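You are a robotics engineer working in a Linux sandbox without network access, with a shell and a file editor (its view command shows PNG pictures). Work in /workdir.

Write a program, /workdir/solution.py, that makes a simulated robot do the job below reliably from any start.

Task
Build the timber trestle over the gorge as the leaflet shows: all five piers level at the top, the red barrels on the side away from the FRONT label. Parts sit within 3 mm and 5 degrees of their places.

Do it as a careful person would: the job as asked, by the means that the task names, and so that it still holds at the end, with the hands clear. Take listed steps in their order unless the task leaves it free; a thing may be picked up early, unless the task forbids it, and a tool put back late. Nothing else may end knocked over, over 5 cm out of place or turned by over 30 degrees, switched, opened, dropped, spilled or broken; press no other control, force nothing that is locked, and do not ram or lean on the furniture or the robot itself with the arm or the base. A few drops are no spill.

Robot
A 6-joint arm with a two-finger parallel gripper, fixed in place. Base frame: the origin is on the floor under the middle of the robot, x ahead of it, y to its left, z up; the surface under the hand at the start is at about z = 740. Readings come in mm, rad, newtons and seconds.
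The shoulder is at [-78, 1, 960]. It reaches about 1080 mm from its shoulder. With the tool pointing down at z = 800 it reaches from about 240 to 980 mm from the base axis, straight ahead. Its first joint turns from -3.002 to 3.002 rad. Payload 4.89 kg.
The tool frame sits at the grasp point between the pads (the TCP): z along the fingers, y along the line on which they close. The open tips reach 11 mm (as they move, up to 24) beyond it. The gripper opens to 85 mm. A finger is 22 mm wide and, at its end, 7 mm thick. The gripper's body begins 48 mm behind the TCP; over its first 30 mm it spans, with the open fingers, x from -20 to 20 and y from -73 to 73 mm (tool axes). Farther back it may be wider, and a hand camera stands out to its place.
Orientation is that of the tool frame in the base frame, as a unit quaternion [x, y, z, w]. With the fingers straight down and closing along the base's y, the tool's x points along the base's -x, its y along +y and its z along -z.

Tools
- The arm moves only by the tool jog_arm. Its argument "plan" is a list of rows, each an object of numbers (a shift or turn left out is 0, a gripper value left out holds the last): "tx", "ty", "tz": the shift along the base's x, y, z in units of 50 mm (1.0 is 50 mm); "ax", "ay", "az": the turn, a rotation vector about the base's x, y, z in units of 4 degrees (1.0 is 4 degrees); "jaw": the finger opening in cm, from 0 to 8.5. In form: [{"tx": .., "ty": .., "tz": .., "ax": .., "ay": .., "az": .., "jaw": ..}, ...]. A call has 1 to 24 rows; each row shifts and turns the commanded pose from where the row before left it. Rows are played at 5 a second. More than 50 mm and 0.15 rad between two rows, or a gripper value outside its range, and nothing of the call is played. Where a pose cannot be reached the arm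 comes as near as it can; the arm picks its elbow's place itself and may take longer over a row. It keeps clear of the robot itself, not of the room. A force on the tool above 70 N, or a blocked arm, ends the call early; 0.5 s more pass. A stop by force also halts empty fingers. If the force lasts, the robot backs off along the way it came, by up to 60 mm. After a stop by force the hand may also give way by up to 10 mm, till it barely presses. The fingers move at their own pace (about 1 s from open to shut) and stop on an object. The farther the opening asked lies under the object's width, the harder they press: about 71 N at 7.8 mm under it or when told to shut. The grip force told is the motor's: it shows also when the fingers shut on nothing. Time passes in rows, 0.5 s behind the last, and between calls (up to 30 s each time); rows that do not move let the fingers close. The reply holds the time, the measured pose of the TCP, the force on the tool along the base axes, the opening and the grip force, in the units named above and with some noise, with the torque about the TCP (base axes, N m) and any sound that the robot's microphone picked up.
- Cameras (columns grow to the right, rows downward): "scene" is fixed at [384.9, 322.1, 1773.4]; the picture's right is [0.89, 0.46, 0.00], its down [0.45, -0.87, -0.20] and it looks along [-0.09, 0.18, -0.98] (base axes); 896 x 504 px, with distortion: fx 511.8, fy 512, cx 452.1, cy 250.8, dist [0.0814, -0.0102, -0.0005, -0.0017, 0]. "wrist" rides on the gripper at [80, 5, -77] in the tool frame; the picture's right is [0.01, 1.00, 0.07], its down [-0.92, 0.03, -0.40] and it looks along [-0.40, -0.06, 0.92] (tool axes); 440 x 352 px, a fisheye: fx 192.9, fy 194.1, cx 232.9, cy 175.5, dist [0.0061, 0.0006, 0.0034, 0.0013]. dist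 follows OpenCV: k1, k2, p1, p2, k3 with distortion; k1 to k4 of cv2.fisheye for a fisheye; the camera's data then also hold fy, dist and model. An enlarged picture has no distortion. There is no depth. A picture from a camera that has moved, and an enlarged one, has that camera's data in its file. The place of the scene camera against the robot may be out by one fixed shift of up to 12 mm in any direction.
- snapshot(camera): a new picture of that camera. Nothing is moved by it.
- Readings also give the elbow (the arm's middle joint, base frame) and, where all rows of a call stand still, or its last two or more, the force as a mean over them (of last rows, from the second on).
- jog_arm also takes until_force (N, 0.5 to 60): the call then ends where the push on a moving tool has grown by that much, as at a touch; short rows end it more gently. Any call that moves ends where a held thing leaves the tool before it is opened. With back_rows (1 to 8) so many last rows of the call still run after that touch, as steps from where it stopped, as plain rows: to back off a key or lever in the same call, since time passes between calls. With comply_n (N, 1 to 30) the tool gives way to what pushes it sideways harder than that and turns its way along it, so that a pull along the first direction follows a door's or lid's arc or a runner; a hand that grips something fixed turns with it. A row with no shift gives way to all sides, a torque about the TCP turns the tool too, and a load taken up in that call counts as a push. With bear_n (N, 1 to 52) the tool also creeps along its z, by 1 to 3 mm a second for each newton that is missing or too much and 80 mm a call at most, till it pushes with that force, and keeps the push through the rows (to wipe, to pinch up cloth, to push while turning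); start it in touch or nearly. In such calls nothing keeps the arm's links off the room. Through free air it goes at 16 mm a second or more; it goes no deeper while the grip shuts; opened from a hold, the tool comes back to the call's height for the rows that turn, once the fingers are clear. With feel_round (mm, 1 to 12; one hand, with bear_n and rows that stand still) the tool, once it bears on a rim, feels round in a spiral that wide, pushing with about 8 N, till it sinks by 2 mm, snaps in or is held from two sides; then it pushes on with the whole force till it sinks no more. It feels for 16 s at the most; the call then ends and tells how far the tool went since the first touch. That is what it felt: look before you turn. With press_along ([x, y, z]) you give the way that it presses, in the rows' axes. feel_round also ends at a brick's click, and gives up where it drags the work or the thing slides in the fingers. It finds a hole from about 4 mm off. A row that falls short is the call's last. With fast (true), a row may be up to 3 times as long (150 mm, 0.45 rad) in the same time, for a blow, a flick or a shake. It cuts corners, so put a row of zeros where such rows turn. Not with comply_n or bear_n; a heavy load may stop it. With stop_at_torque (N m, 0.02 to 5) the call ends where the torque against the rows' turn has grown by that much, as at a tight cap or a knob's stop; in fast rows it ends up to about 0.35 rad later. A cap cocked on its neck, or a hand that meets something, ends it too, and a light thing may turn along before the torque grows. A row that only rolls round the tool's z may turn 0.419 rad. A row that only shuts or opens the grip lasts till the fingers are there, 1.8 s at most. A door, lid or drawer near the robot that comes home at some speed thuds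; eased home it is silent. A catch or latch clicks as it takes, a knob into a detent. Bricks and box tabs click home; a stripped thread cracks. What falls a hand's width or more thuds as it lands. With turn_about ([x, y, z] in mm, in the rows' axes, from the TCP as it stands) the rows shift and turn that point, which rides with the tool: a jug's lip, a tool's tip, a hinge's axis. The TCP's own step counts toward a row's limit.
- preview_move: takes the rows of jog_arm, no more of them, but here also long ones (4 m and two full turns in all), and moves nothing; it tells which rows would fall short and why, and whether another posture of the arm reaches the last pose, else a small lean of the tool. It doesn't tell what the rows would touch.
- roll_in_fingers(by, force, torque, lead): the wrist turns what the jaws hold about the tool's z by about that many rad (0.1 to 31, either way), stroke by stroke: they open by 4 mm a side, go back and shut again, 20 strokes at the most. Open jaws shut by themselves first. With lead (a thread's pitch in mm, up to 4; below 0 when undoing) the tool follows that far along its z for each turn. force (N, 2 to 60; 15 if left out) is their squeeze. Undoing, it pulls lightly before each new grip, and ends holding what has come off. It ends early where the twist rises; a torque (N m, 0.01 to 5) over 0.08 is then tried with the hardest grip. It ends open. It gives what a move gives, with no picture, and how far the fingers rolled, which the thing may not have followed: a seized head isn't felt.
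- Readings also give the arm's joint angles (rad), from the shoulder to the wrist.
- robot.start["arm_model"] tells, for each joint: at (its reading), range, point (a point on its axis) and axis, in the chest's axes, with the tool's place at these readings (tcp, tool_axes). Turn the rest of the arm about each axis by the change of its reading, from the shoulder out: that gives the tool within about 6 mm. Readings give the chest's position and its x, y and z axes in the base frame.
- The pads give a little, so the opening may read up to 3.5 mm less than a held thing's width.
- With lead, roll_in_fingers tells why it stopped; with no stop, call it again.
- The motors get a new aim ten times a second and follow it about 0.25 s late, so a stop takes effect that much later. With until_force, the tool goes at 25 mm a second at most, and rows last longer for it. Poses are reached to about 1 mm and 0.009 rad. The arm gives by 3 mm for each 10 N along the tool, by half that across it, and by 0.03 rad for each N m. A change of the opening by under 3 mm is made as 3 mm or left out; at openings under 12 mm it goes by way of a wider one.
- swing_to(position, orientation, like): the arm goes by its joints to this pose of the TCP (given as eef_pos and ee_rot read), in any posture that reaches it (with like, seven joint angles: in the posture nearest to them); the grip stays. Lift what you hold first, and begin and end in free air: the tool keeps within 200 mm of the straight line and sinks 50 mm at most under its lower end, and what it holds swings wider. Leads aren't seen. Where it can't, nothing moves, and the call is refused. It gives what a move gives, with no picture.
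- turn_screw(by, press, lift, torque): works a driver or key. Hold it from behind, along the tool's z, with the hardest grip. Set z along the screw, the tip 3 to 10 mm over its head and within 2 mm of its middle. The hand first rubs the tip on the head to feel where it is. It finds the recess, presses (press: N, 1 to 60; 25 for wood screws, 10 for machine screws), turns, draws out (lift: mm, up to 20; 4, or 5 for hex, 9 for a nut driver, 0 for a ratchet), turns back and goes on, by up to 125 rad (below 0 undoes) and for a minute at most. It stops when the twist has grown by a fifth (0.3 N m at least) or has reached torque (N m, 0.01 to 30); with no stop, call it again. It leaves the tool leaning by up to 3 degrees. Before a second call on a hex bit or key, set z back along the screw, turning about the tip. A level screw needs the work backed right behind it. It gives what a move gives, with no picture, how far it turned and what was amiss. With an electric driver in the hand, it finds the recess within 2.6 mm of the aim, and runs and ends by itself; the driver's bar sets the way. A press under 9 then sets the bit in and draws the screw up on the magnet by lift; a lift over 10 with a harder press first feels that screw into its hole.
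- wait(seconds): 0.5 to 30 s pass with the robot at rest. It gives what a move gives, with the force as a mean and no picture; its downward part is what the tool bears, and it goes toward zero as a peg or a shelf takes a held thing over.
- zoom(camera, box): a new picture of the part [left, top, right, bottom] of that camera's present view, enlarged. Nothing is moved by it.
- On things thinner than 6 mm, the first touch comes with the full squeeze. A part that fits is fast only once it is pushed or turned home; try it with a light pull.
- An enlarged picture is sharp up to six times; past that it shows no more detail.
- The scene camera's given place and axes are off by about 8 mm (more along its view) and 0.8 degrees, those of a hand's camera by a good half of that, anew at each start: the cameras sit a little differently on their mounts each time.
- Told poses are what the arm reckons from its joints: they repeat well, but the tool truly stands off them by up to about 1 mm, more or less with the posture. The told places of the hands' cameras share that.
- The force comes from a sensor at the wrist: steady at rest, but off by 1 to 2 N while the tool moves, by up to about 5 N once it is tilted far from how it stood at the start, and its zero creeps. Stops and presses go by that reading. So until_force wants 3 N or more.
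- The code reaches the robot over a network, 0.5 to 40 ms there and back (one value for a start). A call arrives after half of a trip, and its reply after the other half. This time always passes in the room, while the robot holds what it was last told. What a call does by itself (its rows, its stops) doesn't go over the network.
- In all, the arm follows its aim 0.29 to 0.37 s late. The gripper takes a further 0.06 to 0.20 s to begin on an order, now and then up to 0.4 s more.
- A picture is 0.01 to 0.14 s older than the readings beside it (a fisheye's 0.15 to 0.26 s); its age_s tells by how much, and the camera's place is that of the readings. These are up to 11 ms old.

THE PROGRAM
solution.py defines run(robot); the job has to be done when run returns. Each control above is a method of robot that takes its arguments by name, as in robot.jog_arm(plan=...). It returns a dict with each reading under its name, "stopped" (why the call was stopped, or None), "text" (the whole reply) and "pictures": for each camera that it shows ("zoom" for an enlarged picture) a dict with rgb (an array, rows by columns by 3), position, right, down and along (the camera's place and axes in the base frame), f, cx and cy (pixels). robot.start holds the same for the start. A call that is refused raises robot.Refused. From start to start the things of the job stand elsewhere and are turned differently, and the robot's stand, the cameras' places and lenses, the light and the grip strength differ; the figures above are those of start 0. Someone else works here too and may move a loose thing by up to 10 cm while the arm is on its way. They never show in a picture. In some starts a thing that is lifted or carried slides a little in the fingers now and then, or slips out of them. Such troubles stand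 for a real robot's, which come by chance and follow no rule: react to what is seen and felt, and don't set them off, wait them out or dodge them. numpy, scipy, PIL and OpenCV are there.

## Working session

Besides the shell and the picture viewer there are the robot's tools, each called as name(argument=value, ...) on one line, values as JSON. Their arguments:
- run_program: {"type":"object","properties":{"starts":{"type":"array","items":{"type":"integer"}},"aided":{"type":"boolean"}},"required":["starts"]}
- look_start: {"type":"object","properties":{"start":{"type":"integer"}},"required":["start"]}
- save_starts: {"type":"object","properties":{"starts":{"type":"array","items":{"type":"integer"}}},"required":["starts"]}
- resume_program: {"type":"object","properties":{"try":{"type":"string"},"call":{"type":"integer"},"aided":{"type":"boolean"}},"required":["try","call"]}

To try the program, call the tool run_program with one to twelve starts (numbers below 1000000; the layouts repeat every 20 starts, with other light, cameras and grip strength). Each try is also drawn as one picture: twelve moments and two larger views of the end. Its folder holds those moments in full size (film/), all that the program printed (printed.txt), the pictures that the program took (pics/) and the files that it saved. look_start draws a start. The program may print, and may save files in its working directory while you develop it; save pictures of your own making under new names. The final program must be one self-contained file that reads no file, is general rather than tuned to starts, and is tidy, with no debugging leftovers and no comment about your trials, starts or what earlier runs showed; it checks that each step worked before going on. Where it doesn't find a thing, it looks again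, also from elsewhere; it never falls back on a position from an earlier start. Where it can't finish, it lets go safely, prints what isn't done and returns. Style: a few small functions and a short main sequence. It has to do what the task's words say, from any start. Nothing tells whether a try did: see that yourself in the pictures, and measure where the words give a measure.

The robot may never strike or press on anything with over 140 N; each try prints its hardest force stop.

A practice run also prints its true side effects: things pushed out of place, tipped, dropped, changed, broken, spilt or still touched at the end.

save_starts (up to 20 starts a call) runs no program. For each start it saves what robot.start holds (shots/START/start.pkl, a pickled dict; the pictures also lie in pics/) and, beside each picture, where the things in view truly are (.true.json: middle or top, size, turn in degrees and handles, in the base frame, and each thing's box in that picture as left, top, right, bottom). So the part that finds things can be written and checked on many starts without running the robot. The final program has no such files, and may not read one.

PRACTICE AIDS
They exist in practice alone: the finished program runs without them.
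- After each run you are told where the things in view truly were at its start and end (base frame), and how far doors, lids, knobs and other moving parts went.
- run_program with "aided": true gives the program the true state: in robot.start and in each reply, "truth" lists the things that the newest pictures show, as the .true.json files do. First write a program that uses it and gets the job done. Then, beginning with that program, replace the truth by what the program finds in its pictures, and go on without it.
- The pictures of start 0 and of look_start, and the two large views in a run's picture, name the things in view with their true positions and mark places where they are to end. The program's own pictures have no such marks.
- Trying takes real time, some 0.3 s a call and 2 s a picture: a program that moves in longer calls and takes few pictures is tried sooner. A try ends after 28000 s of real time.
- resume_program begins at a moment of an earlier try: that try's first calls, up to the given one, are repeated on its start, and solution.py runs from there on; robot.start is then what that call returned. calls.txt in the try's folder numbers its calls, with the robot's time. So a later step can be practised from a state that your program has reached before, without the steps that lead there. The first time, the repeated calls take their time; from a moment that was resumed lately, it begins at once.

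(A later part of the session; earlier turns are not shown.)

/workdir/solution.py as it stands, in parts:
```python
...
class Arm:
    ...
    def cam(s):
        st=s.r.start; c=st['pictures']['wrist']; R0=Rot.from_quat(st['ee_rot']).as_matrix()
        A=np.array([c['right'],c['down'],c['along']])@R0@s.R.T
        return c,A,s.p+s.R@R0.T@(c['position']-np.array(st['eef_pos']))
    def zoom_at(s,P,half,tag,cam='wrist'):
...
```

View /workdir/v/a.png

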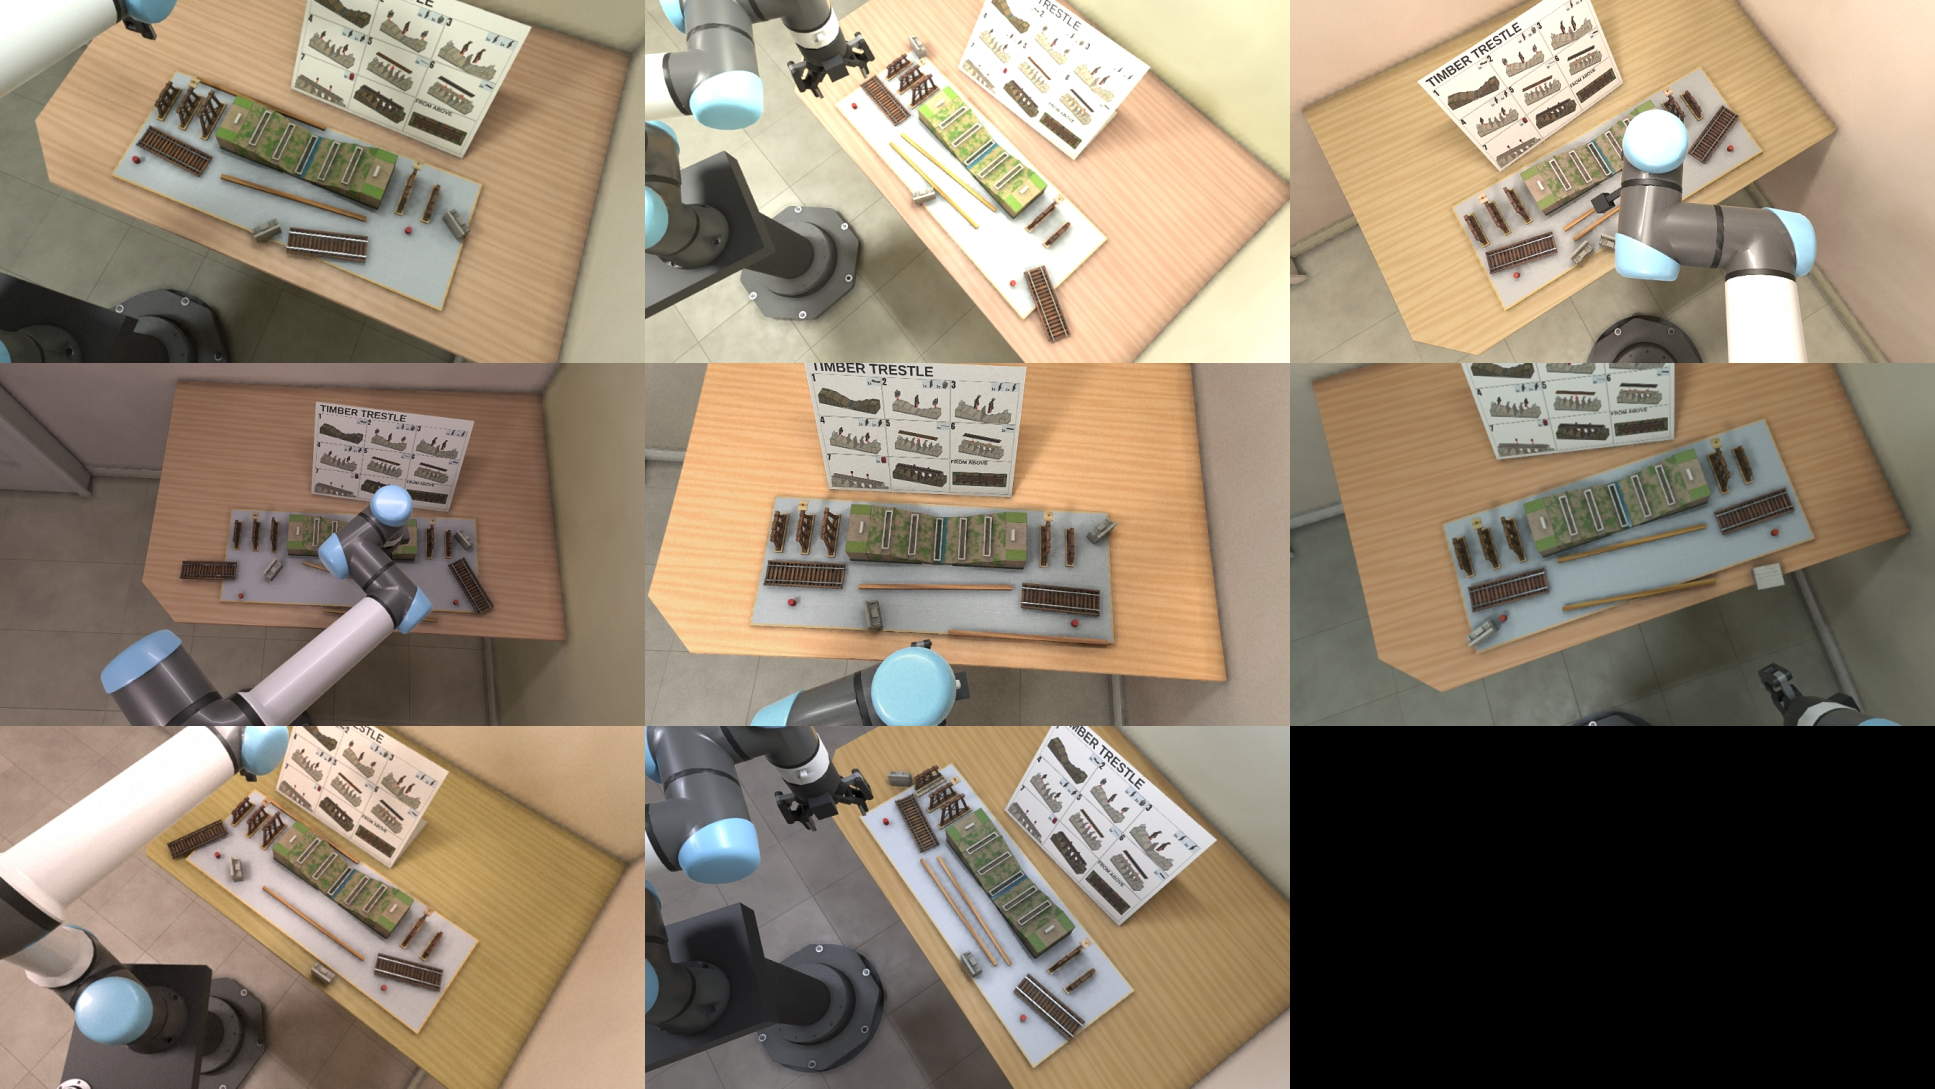

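```bash
mkdir -p /workdir/src && cd /workdir/src && cat > 1_shapes.py <<'E'
"""Builds the timber trestle over the gorge.

Every part is found by fitting its shape to the edges in hand-camera pictures. It is measured
again in the fingers, set down under a force limit and checked in its place.
Lengths are in mm; poses are 4x4 matrices. The kit's frame lies on the board under the middle of
the gorge, with x along the bridge and y away from the FRONT label.
"""
from functools import cached_property, lru_cache
from itertools import product

import cv2
import numpy as np
from numpy.linalg import inv, norm
from scipy.optimize import linprog
from scipy.spatial import ConvexHull
from scipy.spatial.transform import Rotation


# ---------------------------------------------------------------- poses

def shift(x=0., y=0., z=0.):
    pose = np.eye(4)
    pose[:3, 3] = x, y, z
    return pose


def turn(x=0., y=0., z=0.):
    """The turn by a rotation vector in degrees."""
    pose = np.eye(4)
    pose[:3, :3] = cv2.Rodrigues(np.radians([x, y, z]))[0]
    return pose


def turn_of(pose):
    return Rotation.from_matrix(pose[:3, :3]).as_rotvec(degrees=True)


def apply(pose, points):
    return np.asarray(points) @ pose[:3, :3].T + pose[:3, 3]


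def unit(vectors):
    return vectors / np.maximum(norm(vectors, axis=-1, keepdims=True), 1e-9)


def grid(*axes):
    return np.stack(np.meshgrid(*axes, indexing='ij'), -1).reshape(-1, len(axes)).astype(float)


DOWN = turn(y=180)


# ---------------------------------------------------------------- shapes

class Solid:
    """A union of convex pieces with points along its edges; `plain` pieces only fill space."""

    def __init__(self, pieces, plain=(), scale=1., step=2.):
        self.pieces = [scale * piece for piece in (*pieces, *plain)]
        self.hulls = [ConvexHull(piece) for piece in self.pieces]
        self.shown, self.step = self.hulls[:len(pieces)], step
        planes = [np.unique(hull.equations.round(4), axis=0) for hull in self.hulls]
        self.planes = np.vstack(planes).astype(np.float32)
        self.first = np.cumsum([0] + [len(p) for p in planes[:-1]])
        points = np.vstack(self.pieces)
        self.corners = points[ConvexHull(points).vertices]
        self.middle = (points.min(0) + points.max(0)) / 2
        self.radius = norm(points - self.middle, axis=1).max()

    def heights(self, points):
        return points.astype(np.float32) @ self.planes[:, :3].T + self.planes[:, 3]

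    def contains(self, points):
        return (np.maximum.reduceat(self.heights(points), self.first, axis=1) < 0).any(1)

    def hides(self, points, eye):
        """Which points have some of the solid between them and the eye."""
        slope = (eye - points).astype(np.float32) @ self.planes[:, :3].T
        slope[abs(slope) < 1e-4] = 1e-4
        cut = -(self.heights(points) + .05) / slope
        enter = np.maximum.reduceat(np.where(slope < 0, cut, 0), self.first, axis=1)
        leave = np.minimum.reduceat(np.where(slope > 0, cut, 1), self.first, axis=1)
        return (enter < leave).any(1)

    @cached_property
    def edges(self):
        """Rows of a point, its edge's direction and the normals of the two faces beside it."""
        rows = []
        for hull in self.shown:
            for (face, k), other in np.ndenumerate(hull.neighbors):
                left, right = hull.equations[[face, other], :3]
                if face < other and left @ right < .9999:
                    a, b = hull.points[np.delete(hull.simplices[face], k)]
                    count = round(norm(b - a) / self.step)
                    rows += [(a + (b - a) * (i + .5) / count, unit(b - a), left, right) for i in range(count)]
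        at, _, left, right = np.transpose(rows, (1, 0, 2))
        buried = self.contains(at + .1 * left - .02 * right) | self.contains(at + .1 * right - .02 * left)
        return np.array(rows)[~buried]

    @cached_property
    def skin(self):
        """Rows of a point and its normal, spread over the faces."""
        corners = np.vstack([hull.points[hull.simplices] for hull in self.shown])
        normals = np.vstack([hull.equations[:, :3] for hull in self.shown])
        area = norm(np.cross(corners[:, 1] - corners[:, 0], corners[:, 2] - corners[:, 0]), axis=1)
        random = np.random.default_rng(0)
        pick = random.choice(len(area), 500, p=area / area.sum())
        at = np.einsum('ij,ijk->ik', random.dirichlet(np.ones(3), len(pick)), corners[pick])
        return np.stack([at, normals[pick]], 1)[~self.contains(at + .1 * normals[pick])]


def box(x, y, z):
    """A box from three ranges; a single number is half of a centred range."""
    return grid(*[(-side, side) if np.isscalar(side) else side for side in (x, y, z)])


def prism(xs, outline):
    return np.array([(x, y, z) for x in xs for y, z in outline], float)


def lathe(profile, sides):
    angles = np.arange(sides) * 2 * np.pi / sides
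    return np.array([(r * np.cos(a), r * np.sin(a), z) for a in angles for r, z in profile])


def frame(x, width, length, profile):
    """Four mitred walls; the profile lists (inset, height)."""
    sides = [[(x + s * (width - d), e * (length - d), z) for d, z in profile for e in (-1, 1)] for s in (-1, 1)]
    ends = [[(x + e * (width - d), s * (length - d), z) for d, z in profile for e in (-1, 1)] for s in (-1, 1)]
    return list(np.array(sides + ends))


def lugs(xs, z):
    """The three blocks that make the stringers' two notches."""
    return [prism(xs, [(a, z), (b, z), (a, z + 1.7), (b, z + 1.7), (a + 1.6, z + 4.6), (b - 1.6, z + 4.6)])
            for a, b in ((-27.1, -21.4), (-10.6, 10.6), (21.4, 27.1))]


# The kit at its nominal size. A pier's rank runs from 0 (shortest) to 4 (tallest).
SOCKET_X = (-112, 112, -56, 56, 0)
HOLDER_X = (305, -365, -305, 245, -245)
KEY_X, BANK_Z, CAP_Z, PIN_Y = 168, 66, 98, 47
BOARD = box(400, (-214.5, 95.5), (-9, 0))


def pier_height(rank):
    return 40 + 12 * rank


def pier_shape(rank):
    top, spread, platform = pier_height(rank), 1.68 * rank, rank in (2, 3)
    pieces = [box(4, (-36, 56 if platform else 36), (top - 6.7, top)), box(4.55, 41.7 + spread, (0, 10))]
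    for side in (-1, 1):
        for high, low in ((27, 34.7 + spread), (11, 11)):
            post = [(side * y + d, z) for y, z in ((high, top - 6.7), (low, 10)) for d in (-3.2, 3.2)]
            pieces.append(prism((-3.2, 3.2), post))
        ends = np.array([(-side * 30, top - 9.9), (side * (36.6 + spread), 13.7)])
        across = unit(ends[1] - ends[0])[::-1] * (1.8, -1.8)
        pieces.append(prism((side * 3.2, side * 4.4), [*(ends + across), *(ends - across)]))
    if platform:
        pieces += [box(10, (35, 59), (top, top + 3)), lathe([(2.2, 3), (2.2, 8.5), (1.2, 9.7)], 10) + (0, PIN_Y, top)]
    return pieces + lugs((-4, 4), top), []


def abutment_shape():
    wall = np.vstack([box((-13, -6), 29, (31.6, 45.5)), box((-13, -8), 29, (48.5,))])
    return [box(13, 29, (0, 31.6)), wall] + lugs((-1, 11), 32), [box(12.5, 28.5, (31, 32))]


def stringer_shape():
    return [prism((-173, 173), [(-5, 12), (5, 12), (-5, 1), (5, 1), (-4, 0), (4, 0)])], []


def deck_shape():
    ties = [box((x - 2.5, x + 2.5), 28.5, (5, 9.3)) for x in np.linspace(-84, 84, 19)]
    guards = [box(86.5, (side * 24.5, side * 28.5), (9.3, 12.8)) for side in (-1, 1)]
    rails = [box(86.4, (side * 15.9, side * 17.9), (9.3, 13.3)) for side in (-1, 1)]
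    return ties + guards + rails, [box(78, 10.5, (0, 5))]


def barrel_shape():
    return [lathe([(6.4, 0), (7.15, 4), (7.15, 15), (6.4, 19)], 20)], []


def gorge_shape():
    pieces, ground = [box(200, 57.8, (0, 11))], [(-153, BANK_Z), (153, BANK_Z)]
    for rank, x in enumerate(SOCKET_X):
        floor = CAP_Z - pier_height(rank)
        profile = [(0, floor), (0, floor + 9), (1.9, floor + 9), (3.3, floor + 7.5), (3.3, floor)]
        pieces += frame(x, 8, 45.2 + 1.68 * rank, profile)
        ground += [(x - 9, floor + 2), (x + 9, floor + 2)]
    for side in (-1, 1):
        key = np.vstack([box(4, 14, (0, 5)), box(2.8, 12.8, (6.3,))]) + (side * KEY_X, 0, BANK_Z)
        pieces += [key, box((side * 153.3, side * 198.7), 56.5, (11, BANK_Z + .2))]
    ground.sort()
    slopes = [np.vstack([box((x,), 56.5, (0, z)) for x, z in pair]) for pair in zip(ground, ground[1:])]
    return pieces, slopes


def board_shape():
    profile = [(0, 0), (0, 8), (3, 8), (3, 0)]
    return [BOARD] + [wall for rank, x in enumerate(HOLDER_X) for wall in frame(x, 9, 46.3 + 1.68 * rank, profile)], []


def tip_reach(opening):
    """How far the finger tips lie beyond the TCP."""
    return np.sqrt(57 ** 2 - (opening / 2 - 6) ** 2) - 32.8


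@lru_cache(None)
def hand_solid(opening):
    """The gripper and its cameras in the tool frame, for a whole number of mm between the pads."""
    y, z = opening / 2, tip_reach(opening)
    knuckle = box(19.5, (y + 1, y + 31), (z - 56, z - 39))
    finger = [box(11, (y, y + 7), (z - 39, z)), box(8, (y + 7, y + 15), (z - 39, z - 6)),
              np.vstack([knuckle, box(19.5, (6, 68), (-98, -82))])]
    body = [box(20, 38, (-95, -48)), lathe([(44, -85), (44, -150)], 8), lathe([(55, -150), (55, -260)], 8)]
    cameras = [np.vstack([box((66, 104), (-10, 20), (-108, -69)), box((35,), 8, (-135, -115))]),
               box((-72, -30), 20, (-128, -82))]
    return Solid(finger + [piece * (1, -1, 1) for piece in finger] + body + cameras, step=3.)


@lru_cache(None)
def hand_screen(opening):
    """The pieces of the hand that stand in its own camera's view."""
    return Solid(hand_solid(opening).pieces[:7])
E
cat > 2_vision.py <<'E'


# ---------------------------------------------------------------- seeing

def sample(image, pixels):
    pixels = pixels.astype(np.float32)
    return cv2.remap(image, pixels[..., 0], pixels[..., 1], cv2.INTER_LINEAR, borderMode=cv2.BORDER_REPLICATE)


def edge_tensor(rgb):
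    """Each pixel's gradient products xx, xy and yy, in units of the weakest edge that counts."""
    image = cv2.GaussianBlur(np.sqrt(rgb.astype(np.float32) + 8), (0, 0), .6)
    gx, gy = cv2.Scharr(image, -1, 1, 0) / 32, cv2.Scharr(image, -1, 0, 1) / 32
    tensor = cv2.GaussianBlur(np.stack([(gx * gx).sum(2), (gx * gy).sum(2), (gy * gy).sum(2)], -1), (0, 0), .7)
    return tensor / (.04 + 6 * np.percentile(tensor[..., 0] + tensor[..., 2], 30))


def edge_energy(tensor, tx, ty):
    """The squared strength of edges that run along the unit direction (tx, ty)."""
    along = tensor[..., 0] * tx * tx + 2 * tensor[..., 1] * tx * ty + tensor[..., 2] * ty * ty
    return np.maximum(tensor[..., 0] + tensor[..., 2] - 6 * along, 0)


class View:
    """An undistorted picture. `trim` is the camera's true pose in the frame of its told one."""

    def __init__(self, picture, trim=np.eye(4), screens=()):
        self.rgb, self.f, self.trim, self.screens = picture['rgb'], picture['f'], trim, list(screens)
        self.centre = np.array([picture['cx'], picture['cy']]) - .5
        axes = np.transpose([picture['right'], picture['down'], picture['along']])
        self.told = shift(*picture['position']) @ turn(*turn_of(axes))

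    @property
    def pose(self):
        return self.told @ self.trim

    @property
    def eye(self):
        return self.pose[:3, 3]

    @cached_property
    def tensor(self):
        return edge_tensor(self.rgb)

    def project(self, points):
        local = apply(inv(self.pose), points)
        return local[..., :2] / np.maximum(local[..., 2:], 1) * self.f + self.centre

    def frames(self, points):
        pixels = self.project(points)
        return ((pixels > 2) & (pixels < np.array(self.rgb.shape[1::-1]) - 3)).all(-1)

    def sees(self, points, screens=(), among=True):
        """Which points are in the picture and behind none of the (solid, pose) screens."""
        seen = self.frames(points) & among
        for solid, pose in (*self.screens, *screens):
            back = inv(pose)
            near = seen & (norm(np.cross(unit(points - self.eye), apply(pose, solid.middle) - self.eye), axis=1)
                           < solid.radius + 1)
            if near.any():
                seen[near] = ~solid.hides(apply(back, points[near]), apply(back, self.eye))
        return seen

    def on_level(self, pixels, z):
        rays = np.c_[(pixels - self.centre) / self.f, np.ones(len(pixels))] @ self.pose[:3, :3].T
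        return self.eye + rays * ((z - self.eye[2]) / rays[:, 2:])


def edges_near(solid, pose, view, blur, screens):
    """For each visible edge point: its place, the normal of its line of sight, the tolerance, and
    the offsets along that normal and the strengths of the picture's edges near it."""
    at = apply(pose, solid.edges[:, 0])
    framed = view.frames(at)
    at, (along, left, right) = at[framed], unit(solid.edges[framed, 1:] @ pose[:3, :3].T).transpose(1, 0, 2)
    lit = [((view.eye - at) * face).sum(1) > 0 for face in (left, right)]
    drawn = (lit[0] ^ lit[1]) | (lit[0] & lit[1] & ((left * right).sum(1) < .75))
    drawn &= abs((unit(view.eye - at) * along).sum(1)) < .96
    seen = view.sees(at, [(solid, pose), *screens], drawn)
    if not seen.any():
        return None
    at, along = at[seen], along[seen]
    normal, pixels = unit(np.cross(at - view.eye, along)), view.project(at)
    across, tangent = view.project(at + normal) - pixels, unit(view.project(at + .1 * along) - pixels)
    pixel = 1 / np.median(norm(across, axis=1))
    blur, step = max(blur, pixel), .7 * pixel
    offsets = step * np.arange(-int(3.5 * blur / step) - 1, int(3.5 * blur / step) + 2)
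    tensor = sample(view.tensor, pixels[:, None] + offsets[:, None] * across[:, None])
    energy = edge_energy(tensor, tangent[:, :1], tangent[:, 1:])
    before, here, after = energy[:, :-2], energy[:, 1:-1], energy[:, 2:]
    strength = ((here > before) & (here >= after)) * here / (here + 1)
    offset = offsets[1:-1] + step * np.clip((before - after) / np.minimum(before - 2 * here + after, -1e-9), -1, 1) / 2
    best = np.argpartition(-strength * np.exp(-(offset / blur) ** 2 / 8), 5, axis=1)[:, :5]
    return at, normal, np.full(len(at), blur), *(np.take_along_axis(a, best, 1) for a in (offset, strength))


def fit(solid, pose, views, spread, blurs=(3, 2, 1.2, .7, .4), screens=(), axes=np.eye(4)):
    """Moves a solid onto the pictures' edges; gives its pose and the share of its edges found.

    `spread` is how far it may be off: three shifts and three turns (degrees) along `axes`, and
    optionally its size (per cent) and six more for the camera's trim, which is changed in place."""
    spread, trim = np.array(spread, float), views[0].trim.copy()
    count, state = len(spread), np.zeros(13)
    pivot = shift(*apply(pose, solid.middle)) @ turn(*turn_of(axes))
    start, support = inv(pivot) @ pose, 0.
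    for blur in blurs:
        rows = []
        for view in views:
            if near := edges_near(solid, pose, view, blur, screens):
                at, normal, *matches = near
                lever, camera = at - apply(pose, solid.middle), view.pose[:3, :3]
                slopes = np.c_[normal @ pivot[:3, :3], np.radians(np.cross(lever, normal)) @ pivot[:3, :3],
                               (lever * normal).sum(1) / 100,
                               -normal @ camera, -np.radians(np.cross(at - view.eye, normal)) @ camera]
                rows.append((slopes[:, :count], *matches))
        if sum(len(row[0]) for row in rows) < 12:
            return pose, 0.
        slopes, width, offset, strength = map(np.concatenate, zip(*rows))
        change = np.zeros(count)
        for _ in range(10):
            odds = strength * np.exp(-((offset - (slopes @ change)[:, None]) / width[:, None]) ** 2 / 2)
            weight = .3 / width ** 2 / (odds.sum(1) + .3)
            change = np.linalg.solve(slopes.T * (weight * odds.sum(1)) @ slopes + np.diag(spread ** -2),
                                     slopes.T @ (weight * (odds * offset).sum(1)) - state[:count] / spread ** 2)
        state[:count] += change
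        pose = pivot @ shift(*state[:3]) @ turn(*state[3:6]) @ np.diag([1 + state[6] / 100] * 3 + [1]) @ start
        views[0].trim[:] = trim @ shift(*state[7:10]) @ turn(*state[10:])
        support = odds.max(1).mean()
    return pose, support


def green_patch(view, z):
    """The pose (FRONT side towards the robot) and length of the largest grassy patch, or None."""
    red, green, blue = cv2.GaussianBlur(view.rgb.astype(np.float32), (0, 0), 1).transpose(2, 0, 1)
    rows, columns = np.nonzero((green > 1.1 * red + 2) & (green > 1.45 * blue + 4))
    points = view.on_level(np.c_[columns, rows][::len(rows) // 1500 + 1], z)[:, :2]
    points = points[norm(points, axis=1) < 1200]
    if len(points) < 40:
        return None
    apart = norm(points[:, None] - points, axis=2)
    patch = apart[(apart < 200).sum(1).argmax()] < 40
    for _ in range(20):
        patch = (apart[patch] < 40).sum(0) > 3
    (x, y), (a, b), angle = cv2.minAreaRect(points[patch].astype(np.float32))
    pose = shift(x, y, z) @ turn(z=angle + 90 * (b > a))
    return pose @ turn(z=180 * (pose[:2, 1] @ (x, y) < 0)), max(a, b)
E
cat > 4_arm.py <<'E'


# ---------------------------------------------------------------- the arm

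class Trouble(Exception):
    """A step did not work out."""


SHOULDER, ARM_LENGTH, SIDE_OFFSET, WRIST_LINK, HAND_LENGTH = np.array([60., 0., 960.]), 817, 134, 100, 242


def posture(tool):
    """The tool's lean from straight down (a rotation vector), its yaw within the wrist's range, and
    what is left of the wrist's range (degrees) and of the arm's stretch (mm)."""
    z = tool[:3, 2]
    lean = unit(np.array([z[1], -z[0], 0])) * np.degrees(np.arctan2(norm(z[:2]), -z[2]))
    flat = turn(*-lean) @ tool @ DOWN
    wrist = tool[:3, 3] - HAND_LENGTH * z - SHOULDER
    heading = np.arctan2(wrist[1], wrist[0]) - np.arcsin(min(SIDE_OFFSET / norm(wrist[:2]), 1))
    side = np.array([-np.sin(heading), np.cos(heading), 0])
    link = unit(np.cross(z, side))
    roll = np.degrees(np.arctan2(-link @ tool[:3, 1], -link @ tool[:3, 0]))
    about = np.degrees(heading) + roll
    yaw = about + (np.degrees(np.arctan2(flat[1, 0], flat[0, 0])) - about + 180) % 360 - 180
    elbow_span = wrist - SIDE_OFFSET * side - WRIST_LINK * link
    return lean, yaw, 168 - abs(roll), min(ARM_LENGTH - 8 - norm(elbow_span), norm(elbow_span[:2]) - 130)


def reachable(tool):
    return min(posture(tool)[2:]) > 0


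def path(start, end, step=35., swing=7.):
    """Poses along a straight line from start to end that turn the way the wrist can."""
    (lean0, yaw0), (lean1, yaw1) = posture(start)[:2], posture(end)[:2]
    way = end[:3, 3] - start[:3, 3]
    count = int(max(norm(way) / step, (abs(yaw1 - yaw0) + norm(lean1 - lean0)) / swing)) + 1
    return [shift(*start[:3, 3] + t * way) @ turn(*lean0 + t * (lean1 - lean0)) @ turn(z=yaw0 + t * (yaw1 - yaw0)) @ DOWN
            for t in np.linspace(0, 1, count + 1)]


def within_reach(tool):
    """The pose, moved level towards the middle of the arm's range until the arm gets there."""
    outward = tool[:2, 3] - SHOULDER[:2]
    step = 10 * unit(outward) * np.sign(550 - norm(outward))
    poses = (shift(*k * step) @ tool for k in range(45))
    return next((pose for pose in poses if posture(pose)[3] > 8), tool)


class Arm:
    """Moves the tool to poses and takes pictures. `aim` is the commanded pose."""

    def __init__(self, robot):
        self.robot, self.reading = robot, robot.start
        self.aim, self.lens, self.trim = self.tool, robot.start['pictures']['wrist'], np.eye(4)
        self.mount = inv(self.tool) @ View(self.lens).told

    @property
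    def tool(self):
        return shift(*self.reading['eef_pos']) @ turn(*Rotation.from_quat(self.reading['ee_rot']).as_rotvec(degrees=True))

    @property
    def opening(self):
        return self.reading['gripper_width']

    def play(self, rows, goal, **options):
        """Plays rows that lead to the goal; gives why the arm stopped short, or None."""
        stop = None
        while rows and not stop:
            self.reading, rows = self.robot.jog_arm(plan=rows[:24], **options), rows[24:]
            stop = self.reading['stopped']
        if not stop and norm((self.tool - goal)[:3, 3]) > 8:
            stop = 'the arm fell short'
        self.aim = self.tool if stop else goal
        return stop

    def move(self, *goals, step=35., **options):
        poses = [self.aim]
        for goal in goals:
            poses += path(poses[-1], goal, step)[1:]
        steps = [np.r_[(b - a)[:3, 3] / 50, turn_of(b @ inv(a)) / 4] for a, b in zip(poses, poses[1:] + poses[-1:])]
        rows = [dict(zip(('tx', 'ty', 'tz', 'ax', 'ay', 'az'), row.tolist())) for row in steps]
        return self.play(rows, goals[-1], **options)

    def go(self, *goals, **options):
        """A move that has to arrive."""
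        if stop := self.move(*goals, **options):
            raise Trouble(stop)

    def jaws(self, opening):
        self.play([{'jaw': float(np.clip(opening, 0, 85)) / 10}, {'tx': 0}, {'tx': 0}], self.aim)

    def zoom(self, low, high):
        """A picture of the directions between two points of the plane 1 ahead of the camera."""
        lens, wanted = self.lens, np.array([low, high])
        focal, centre, asked = np.array([lens['f'], lens['fy']]), np.array([lens['cx'], lens['cy']]), wanted
        for _ in range(8):
            angles = unit(asked) * np.arctan(norm(asked, axis=1, keepdims=True))
            corners = grid(*angles.T)
            corners = unit(corners) * np.tan(np.minimum(norm(corners, axis=1, keepdims=True), 1.3))
            asked = asked + .6 * (wanted - (corners.min(0), corners.max(0)))
        size = np.array(lens['rgb'].shape[1::-1])
        pixels = np.clip(angles * focal + centre, [[0], [20]], [size - 20, size])
        picture = self.robot.zoom(camera='wrist', box=pixels.ravel().tolist())['pictures']['zoom']
        return View(picture, self.trim, [(hand_screen(round(self.opening)), self.tool)])

    def look(self, points, span=.8, margin=.08):
        """Pictures that cover the points, each at most `span` wide on the plane 1 ahead."""
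        local = apply(inv(self.tool @ self.mount @ self.trim), points)
        spots = local[:, :2] / np.maximum(local[:, 2:], 1)
        spots = spots[norm(spots / (1.25, 1.1), axis=1) < 1]
        if not len(spots):
            return []
        low, extent = spots.min(0), np.ptp(spots, axis=0) + 1e-6
        cells = ((spots - low) / extent * np.ceil(extent / span)).astype(int)
        groups = [spots[(cells == cell).all(1)] for cell in np.unique(cells, axis=0)]
        return [self.zoom(group.min(0) - margin, group.max(0) + margin) for group in groups]
E
cat > 5_kit.py <<'E'


# ---------------------------------------------------------------- finding the kit

GRASS_Z = 800    # about where the gorge's grass lies above a table of the usual height


def station(kit, x, y, z, yaw, lean):
    """A tool pose to look from, given in the kit's frame."""
    return within_reach(shift(*kit[:3, 3]) @ turn(*turn_of(kit)) @ shift(x, y, z) @ turn(z=yaw) @ turn(y=-lean) @ DOWN)


def spot_gorge(arm):
    """The gorge's rough pose from the scene camera; the arm moves aside if it is in the way."""
    height, width = arm.robot.start['pictures']['scene']['rgb'].shape[:2]
    heading = np.degrees(np.arctan2(arm.aim[1, 3], arm.aim[0, 3]))
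    for aside in (0, -30, 30, None):
        picture = arm.robot.zoom(camera='scene', box=[0, 0, width, height])['pictures']['zoom']
        patch = green_patch(View(picture), GRASS_Z)
        if patch and 330 < patch[1] < 450:
            return patch[0] @ shift(z=-50)
        if aside is not None:
            arm.go(shift(z=max(1080 - arm.aim[2, 3], 0)) @ arm.aim, turn(z=heading + aside) @ shift(370, 0, 1080) @ DOWN)
    raise Trouble('the gorge is not in view')


def first_fit(arm, rough):
    """The nominal gorge fitted to the pictures from one place, either way round."""
    gorge = Solid(*gorge_shape(), step=6.)
    arm.go(shift(z=max(1050 - arm.aim[2, 3], 0)) @ arm.aim, station(rough, 0, -10, 300, 90, 0))
    views = arm.look(apply(rough, grid(np.arange(-220, 221, 20), (-80, 80), (40,))), span=.7)
    starts = [rough @ shift(x, y, z) @ turn(z=yaw)
              for x, y, z, yaw in product(range(-32, 33, 8), (-24, -12, 0, 12, 24), (-15,), (0, 180))]
    fits = [fit(gorge, pose, views, (10, 10, 15, .1, .1, 3), (5, 3, 2, 1)) for pose in starts]
    pose = max(fits, key=lambda result: result[1])[0]
    return *fit(gorge, pose, views, (5, 5, 15, .6, .6, 2), (2, 1, .5)), views


def find_kit(arm):
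    """The kit's pose and scale. Seeing the gorge from several sides also trims the hand camera."""
    pose, support, views = first_fit(arm, spot_gorge(arm))
    gorge, eye = Solid(*gorge_shape(), step=4.), views[0].eye
    pose = shift(*pose[:3, 3]) @ turn(z=turn_of(pose)[2])
    sizes = [shift(*eye) @ np.diag([size] * 3 + [1]) @ shift(*-eye) @ pose for size in np.arange(.88, 1.07, .015)]
    pose, points = sizes[5], grid(np.arange(-200, 201, 20), (-55, 55), (20, 66))
    for place in ((-70, -70, 220, 55, 15), (-90, -10, 210, 5, 0), (0, -130, 170, 90, 28),
                  (50, -10, 220, 130, -8), (90, -20, 200, 178, 0)):
        arm.go(station(pose, *place))
        views += arm.look(apply(pose, points), margin=.03)
        if sizes:
            fits = [fit(gorge, size, views, (3, 3, 3, .01, .01, 1), (3, 2, 1.5)) for size in sizes]
            pose, sizes = max(fits, key=lambda result: result[1])[0], None
        pose, support = fit(gorge, pose, views, (5, 5, 5, .005, .005, 1, 1, 3, 3, 3, .4, .4, .4), (4, 3, 2, 1.2, .7, .5))
    if support < .4:
        raise Trouble('the gorge does not match its shape')
    return shift(*pose[:3, 3]) @ turn(z=turn_of(pose)[2]), norm(pose[:3, 0]), views, support


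def survey(arm, kit):
    """Pictures of the board and the table around it, each spot from two places or more."""
    views = []
    for x, y in ((400, -100), (240, -10), (80, -110), (-80, -10), (-240, -110), (-400, -20)):
        arm.go(station(kit, x, y, 310, 90, -8))
        area = grid(np.linspace(max(x - 240, -560), min(x + 240, 560), 13), np.linspace(-300, 170, 13), (0,))
        views += arm.look(apply(kit, area), span=.85, margin=.06)
    return views
E
cat > ../collect.py <<'E'

def run(robot):
    import pickle, time
    arm = Arm(robot); t=time.time()
    kit, scale, cal, support = find_kit(arm)
    print('kit', kit[:3,3].round(1), turn_of(kit).round(2), scale, support, arm.trim[:3,3].round(2), turn_of(arm.trim).round(2), len(cal), time.time()-t)
    views = survey(arm, kit)
    print(len(views), time.time()-t)
    truth = robot.zoom(camera='scene', box=[0,0,896,504])['truth']+robot.start['truth']
    pack=lambda vs:[dict(rgb=v.rgb,f=v.f,centre=v.centre,told=v.told,tool=v.screens[0][1]) for v in vs]
    pickle.dump(dict(kit=kit,scale=scale,trim=arm.trim,cal=pack(cal),views=pack(views),truth=truth),open('survey.pkl','wb'))
E
cd ..; cat src/[1-9]*.py collect.py > solution.py; python3 - <<'E'
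import pickle,json
from solution import *
for s in range(20):
    d=pickle.load(open(f'shots/{s}/start.pkl','rb')); c=dict(d['pictures']['scene'])
    K=np.array([[c['f'],0,c['cx']],[0,c['fy'],c['cy']],[0,0,1]]); c['rgb']=cv2.undistort(c['rgb'],K,c['dist'])
    p,l=green_patch(View(c),800)
    D={x['name']:x for x in json.load(open(f'shots/{s}/pics/000_scene.true.json'))['things']}
    a,b=np.array(D['tallest timber pier']['centre']),np.array(D['shortest timber pier']['centre']); g=a+(b-a)*245/550
    print(s,round(l),apply(inv(p),g).round()[:2],round(turn_of(p)[2]-np.degrees(np.arctan2(*(b-a)[1::-1])),1),end=' | ')
L=pickle.load(open('runs/006_start0/log.pkl','rb'))
print()
for l in L[40:62:3]:
    T=np.eye(4);T[:3,:3]=l['R'];T[:3,3]=l['p']; q=l['q']
    print(np.round(posture(T)[1:],1),round(168-abs(np.degrees(q[6])),1),round(809-np.sqrt(425**2+392**2+2*425*392*np.cos(q[3])),1))
E
```

```text
0 84 [24. 71.] -48.9 | 1 86 [ 2. 67.] -50.9 | 2 172 [115.  -2.] 0.1 | 3 191 [111.  25.] -4.5 | 4 8 [-7. 56.] -42.5 | Traceback (most recent call last):
  File "<stdin>", line 6, in <module>
TypeError: cannot unpack non-iterable NoneType object
```

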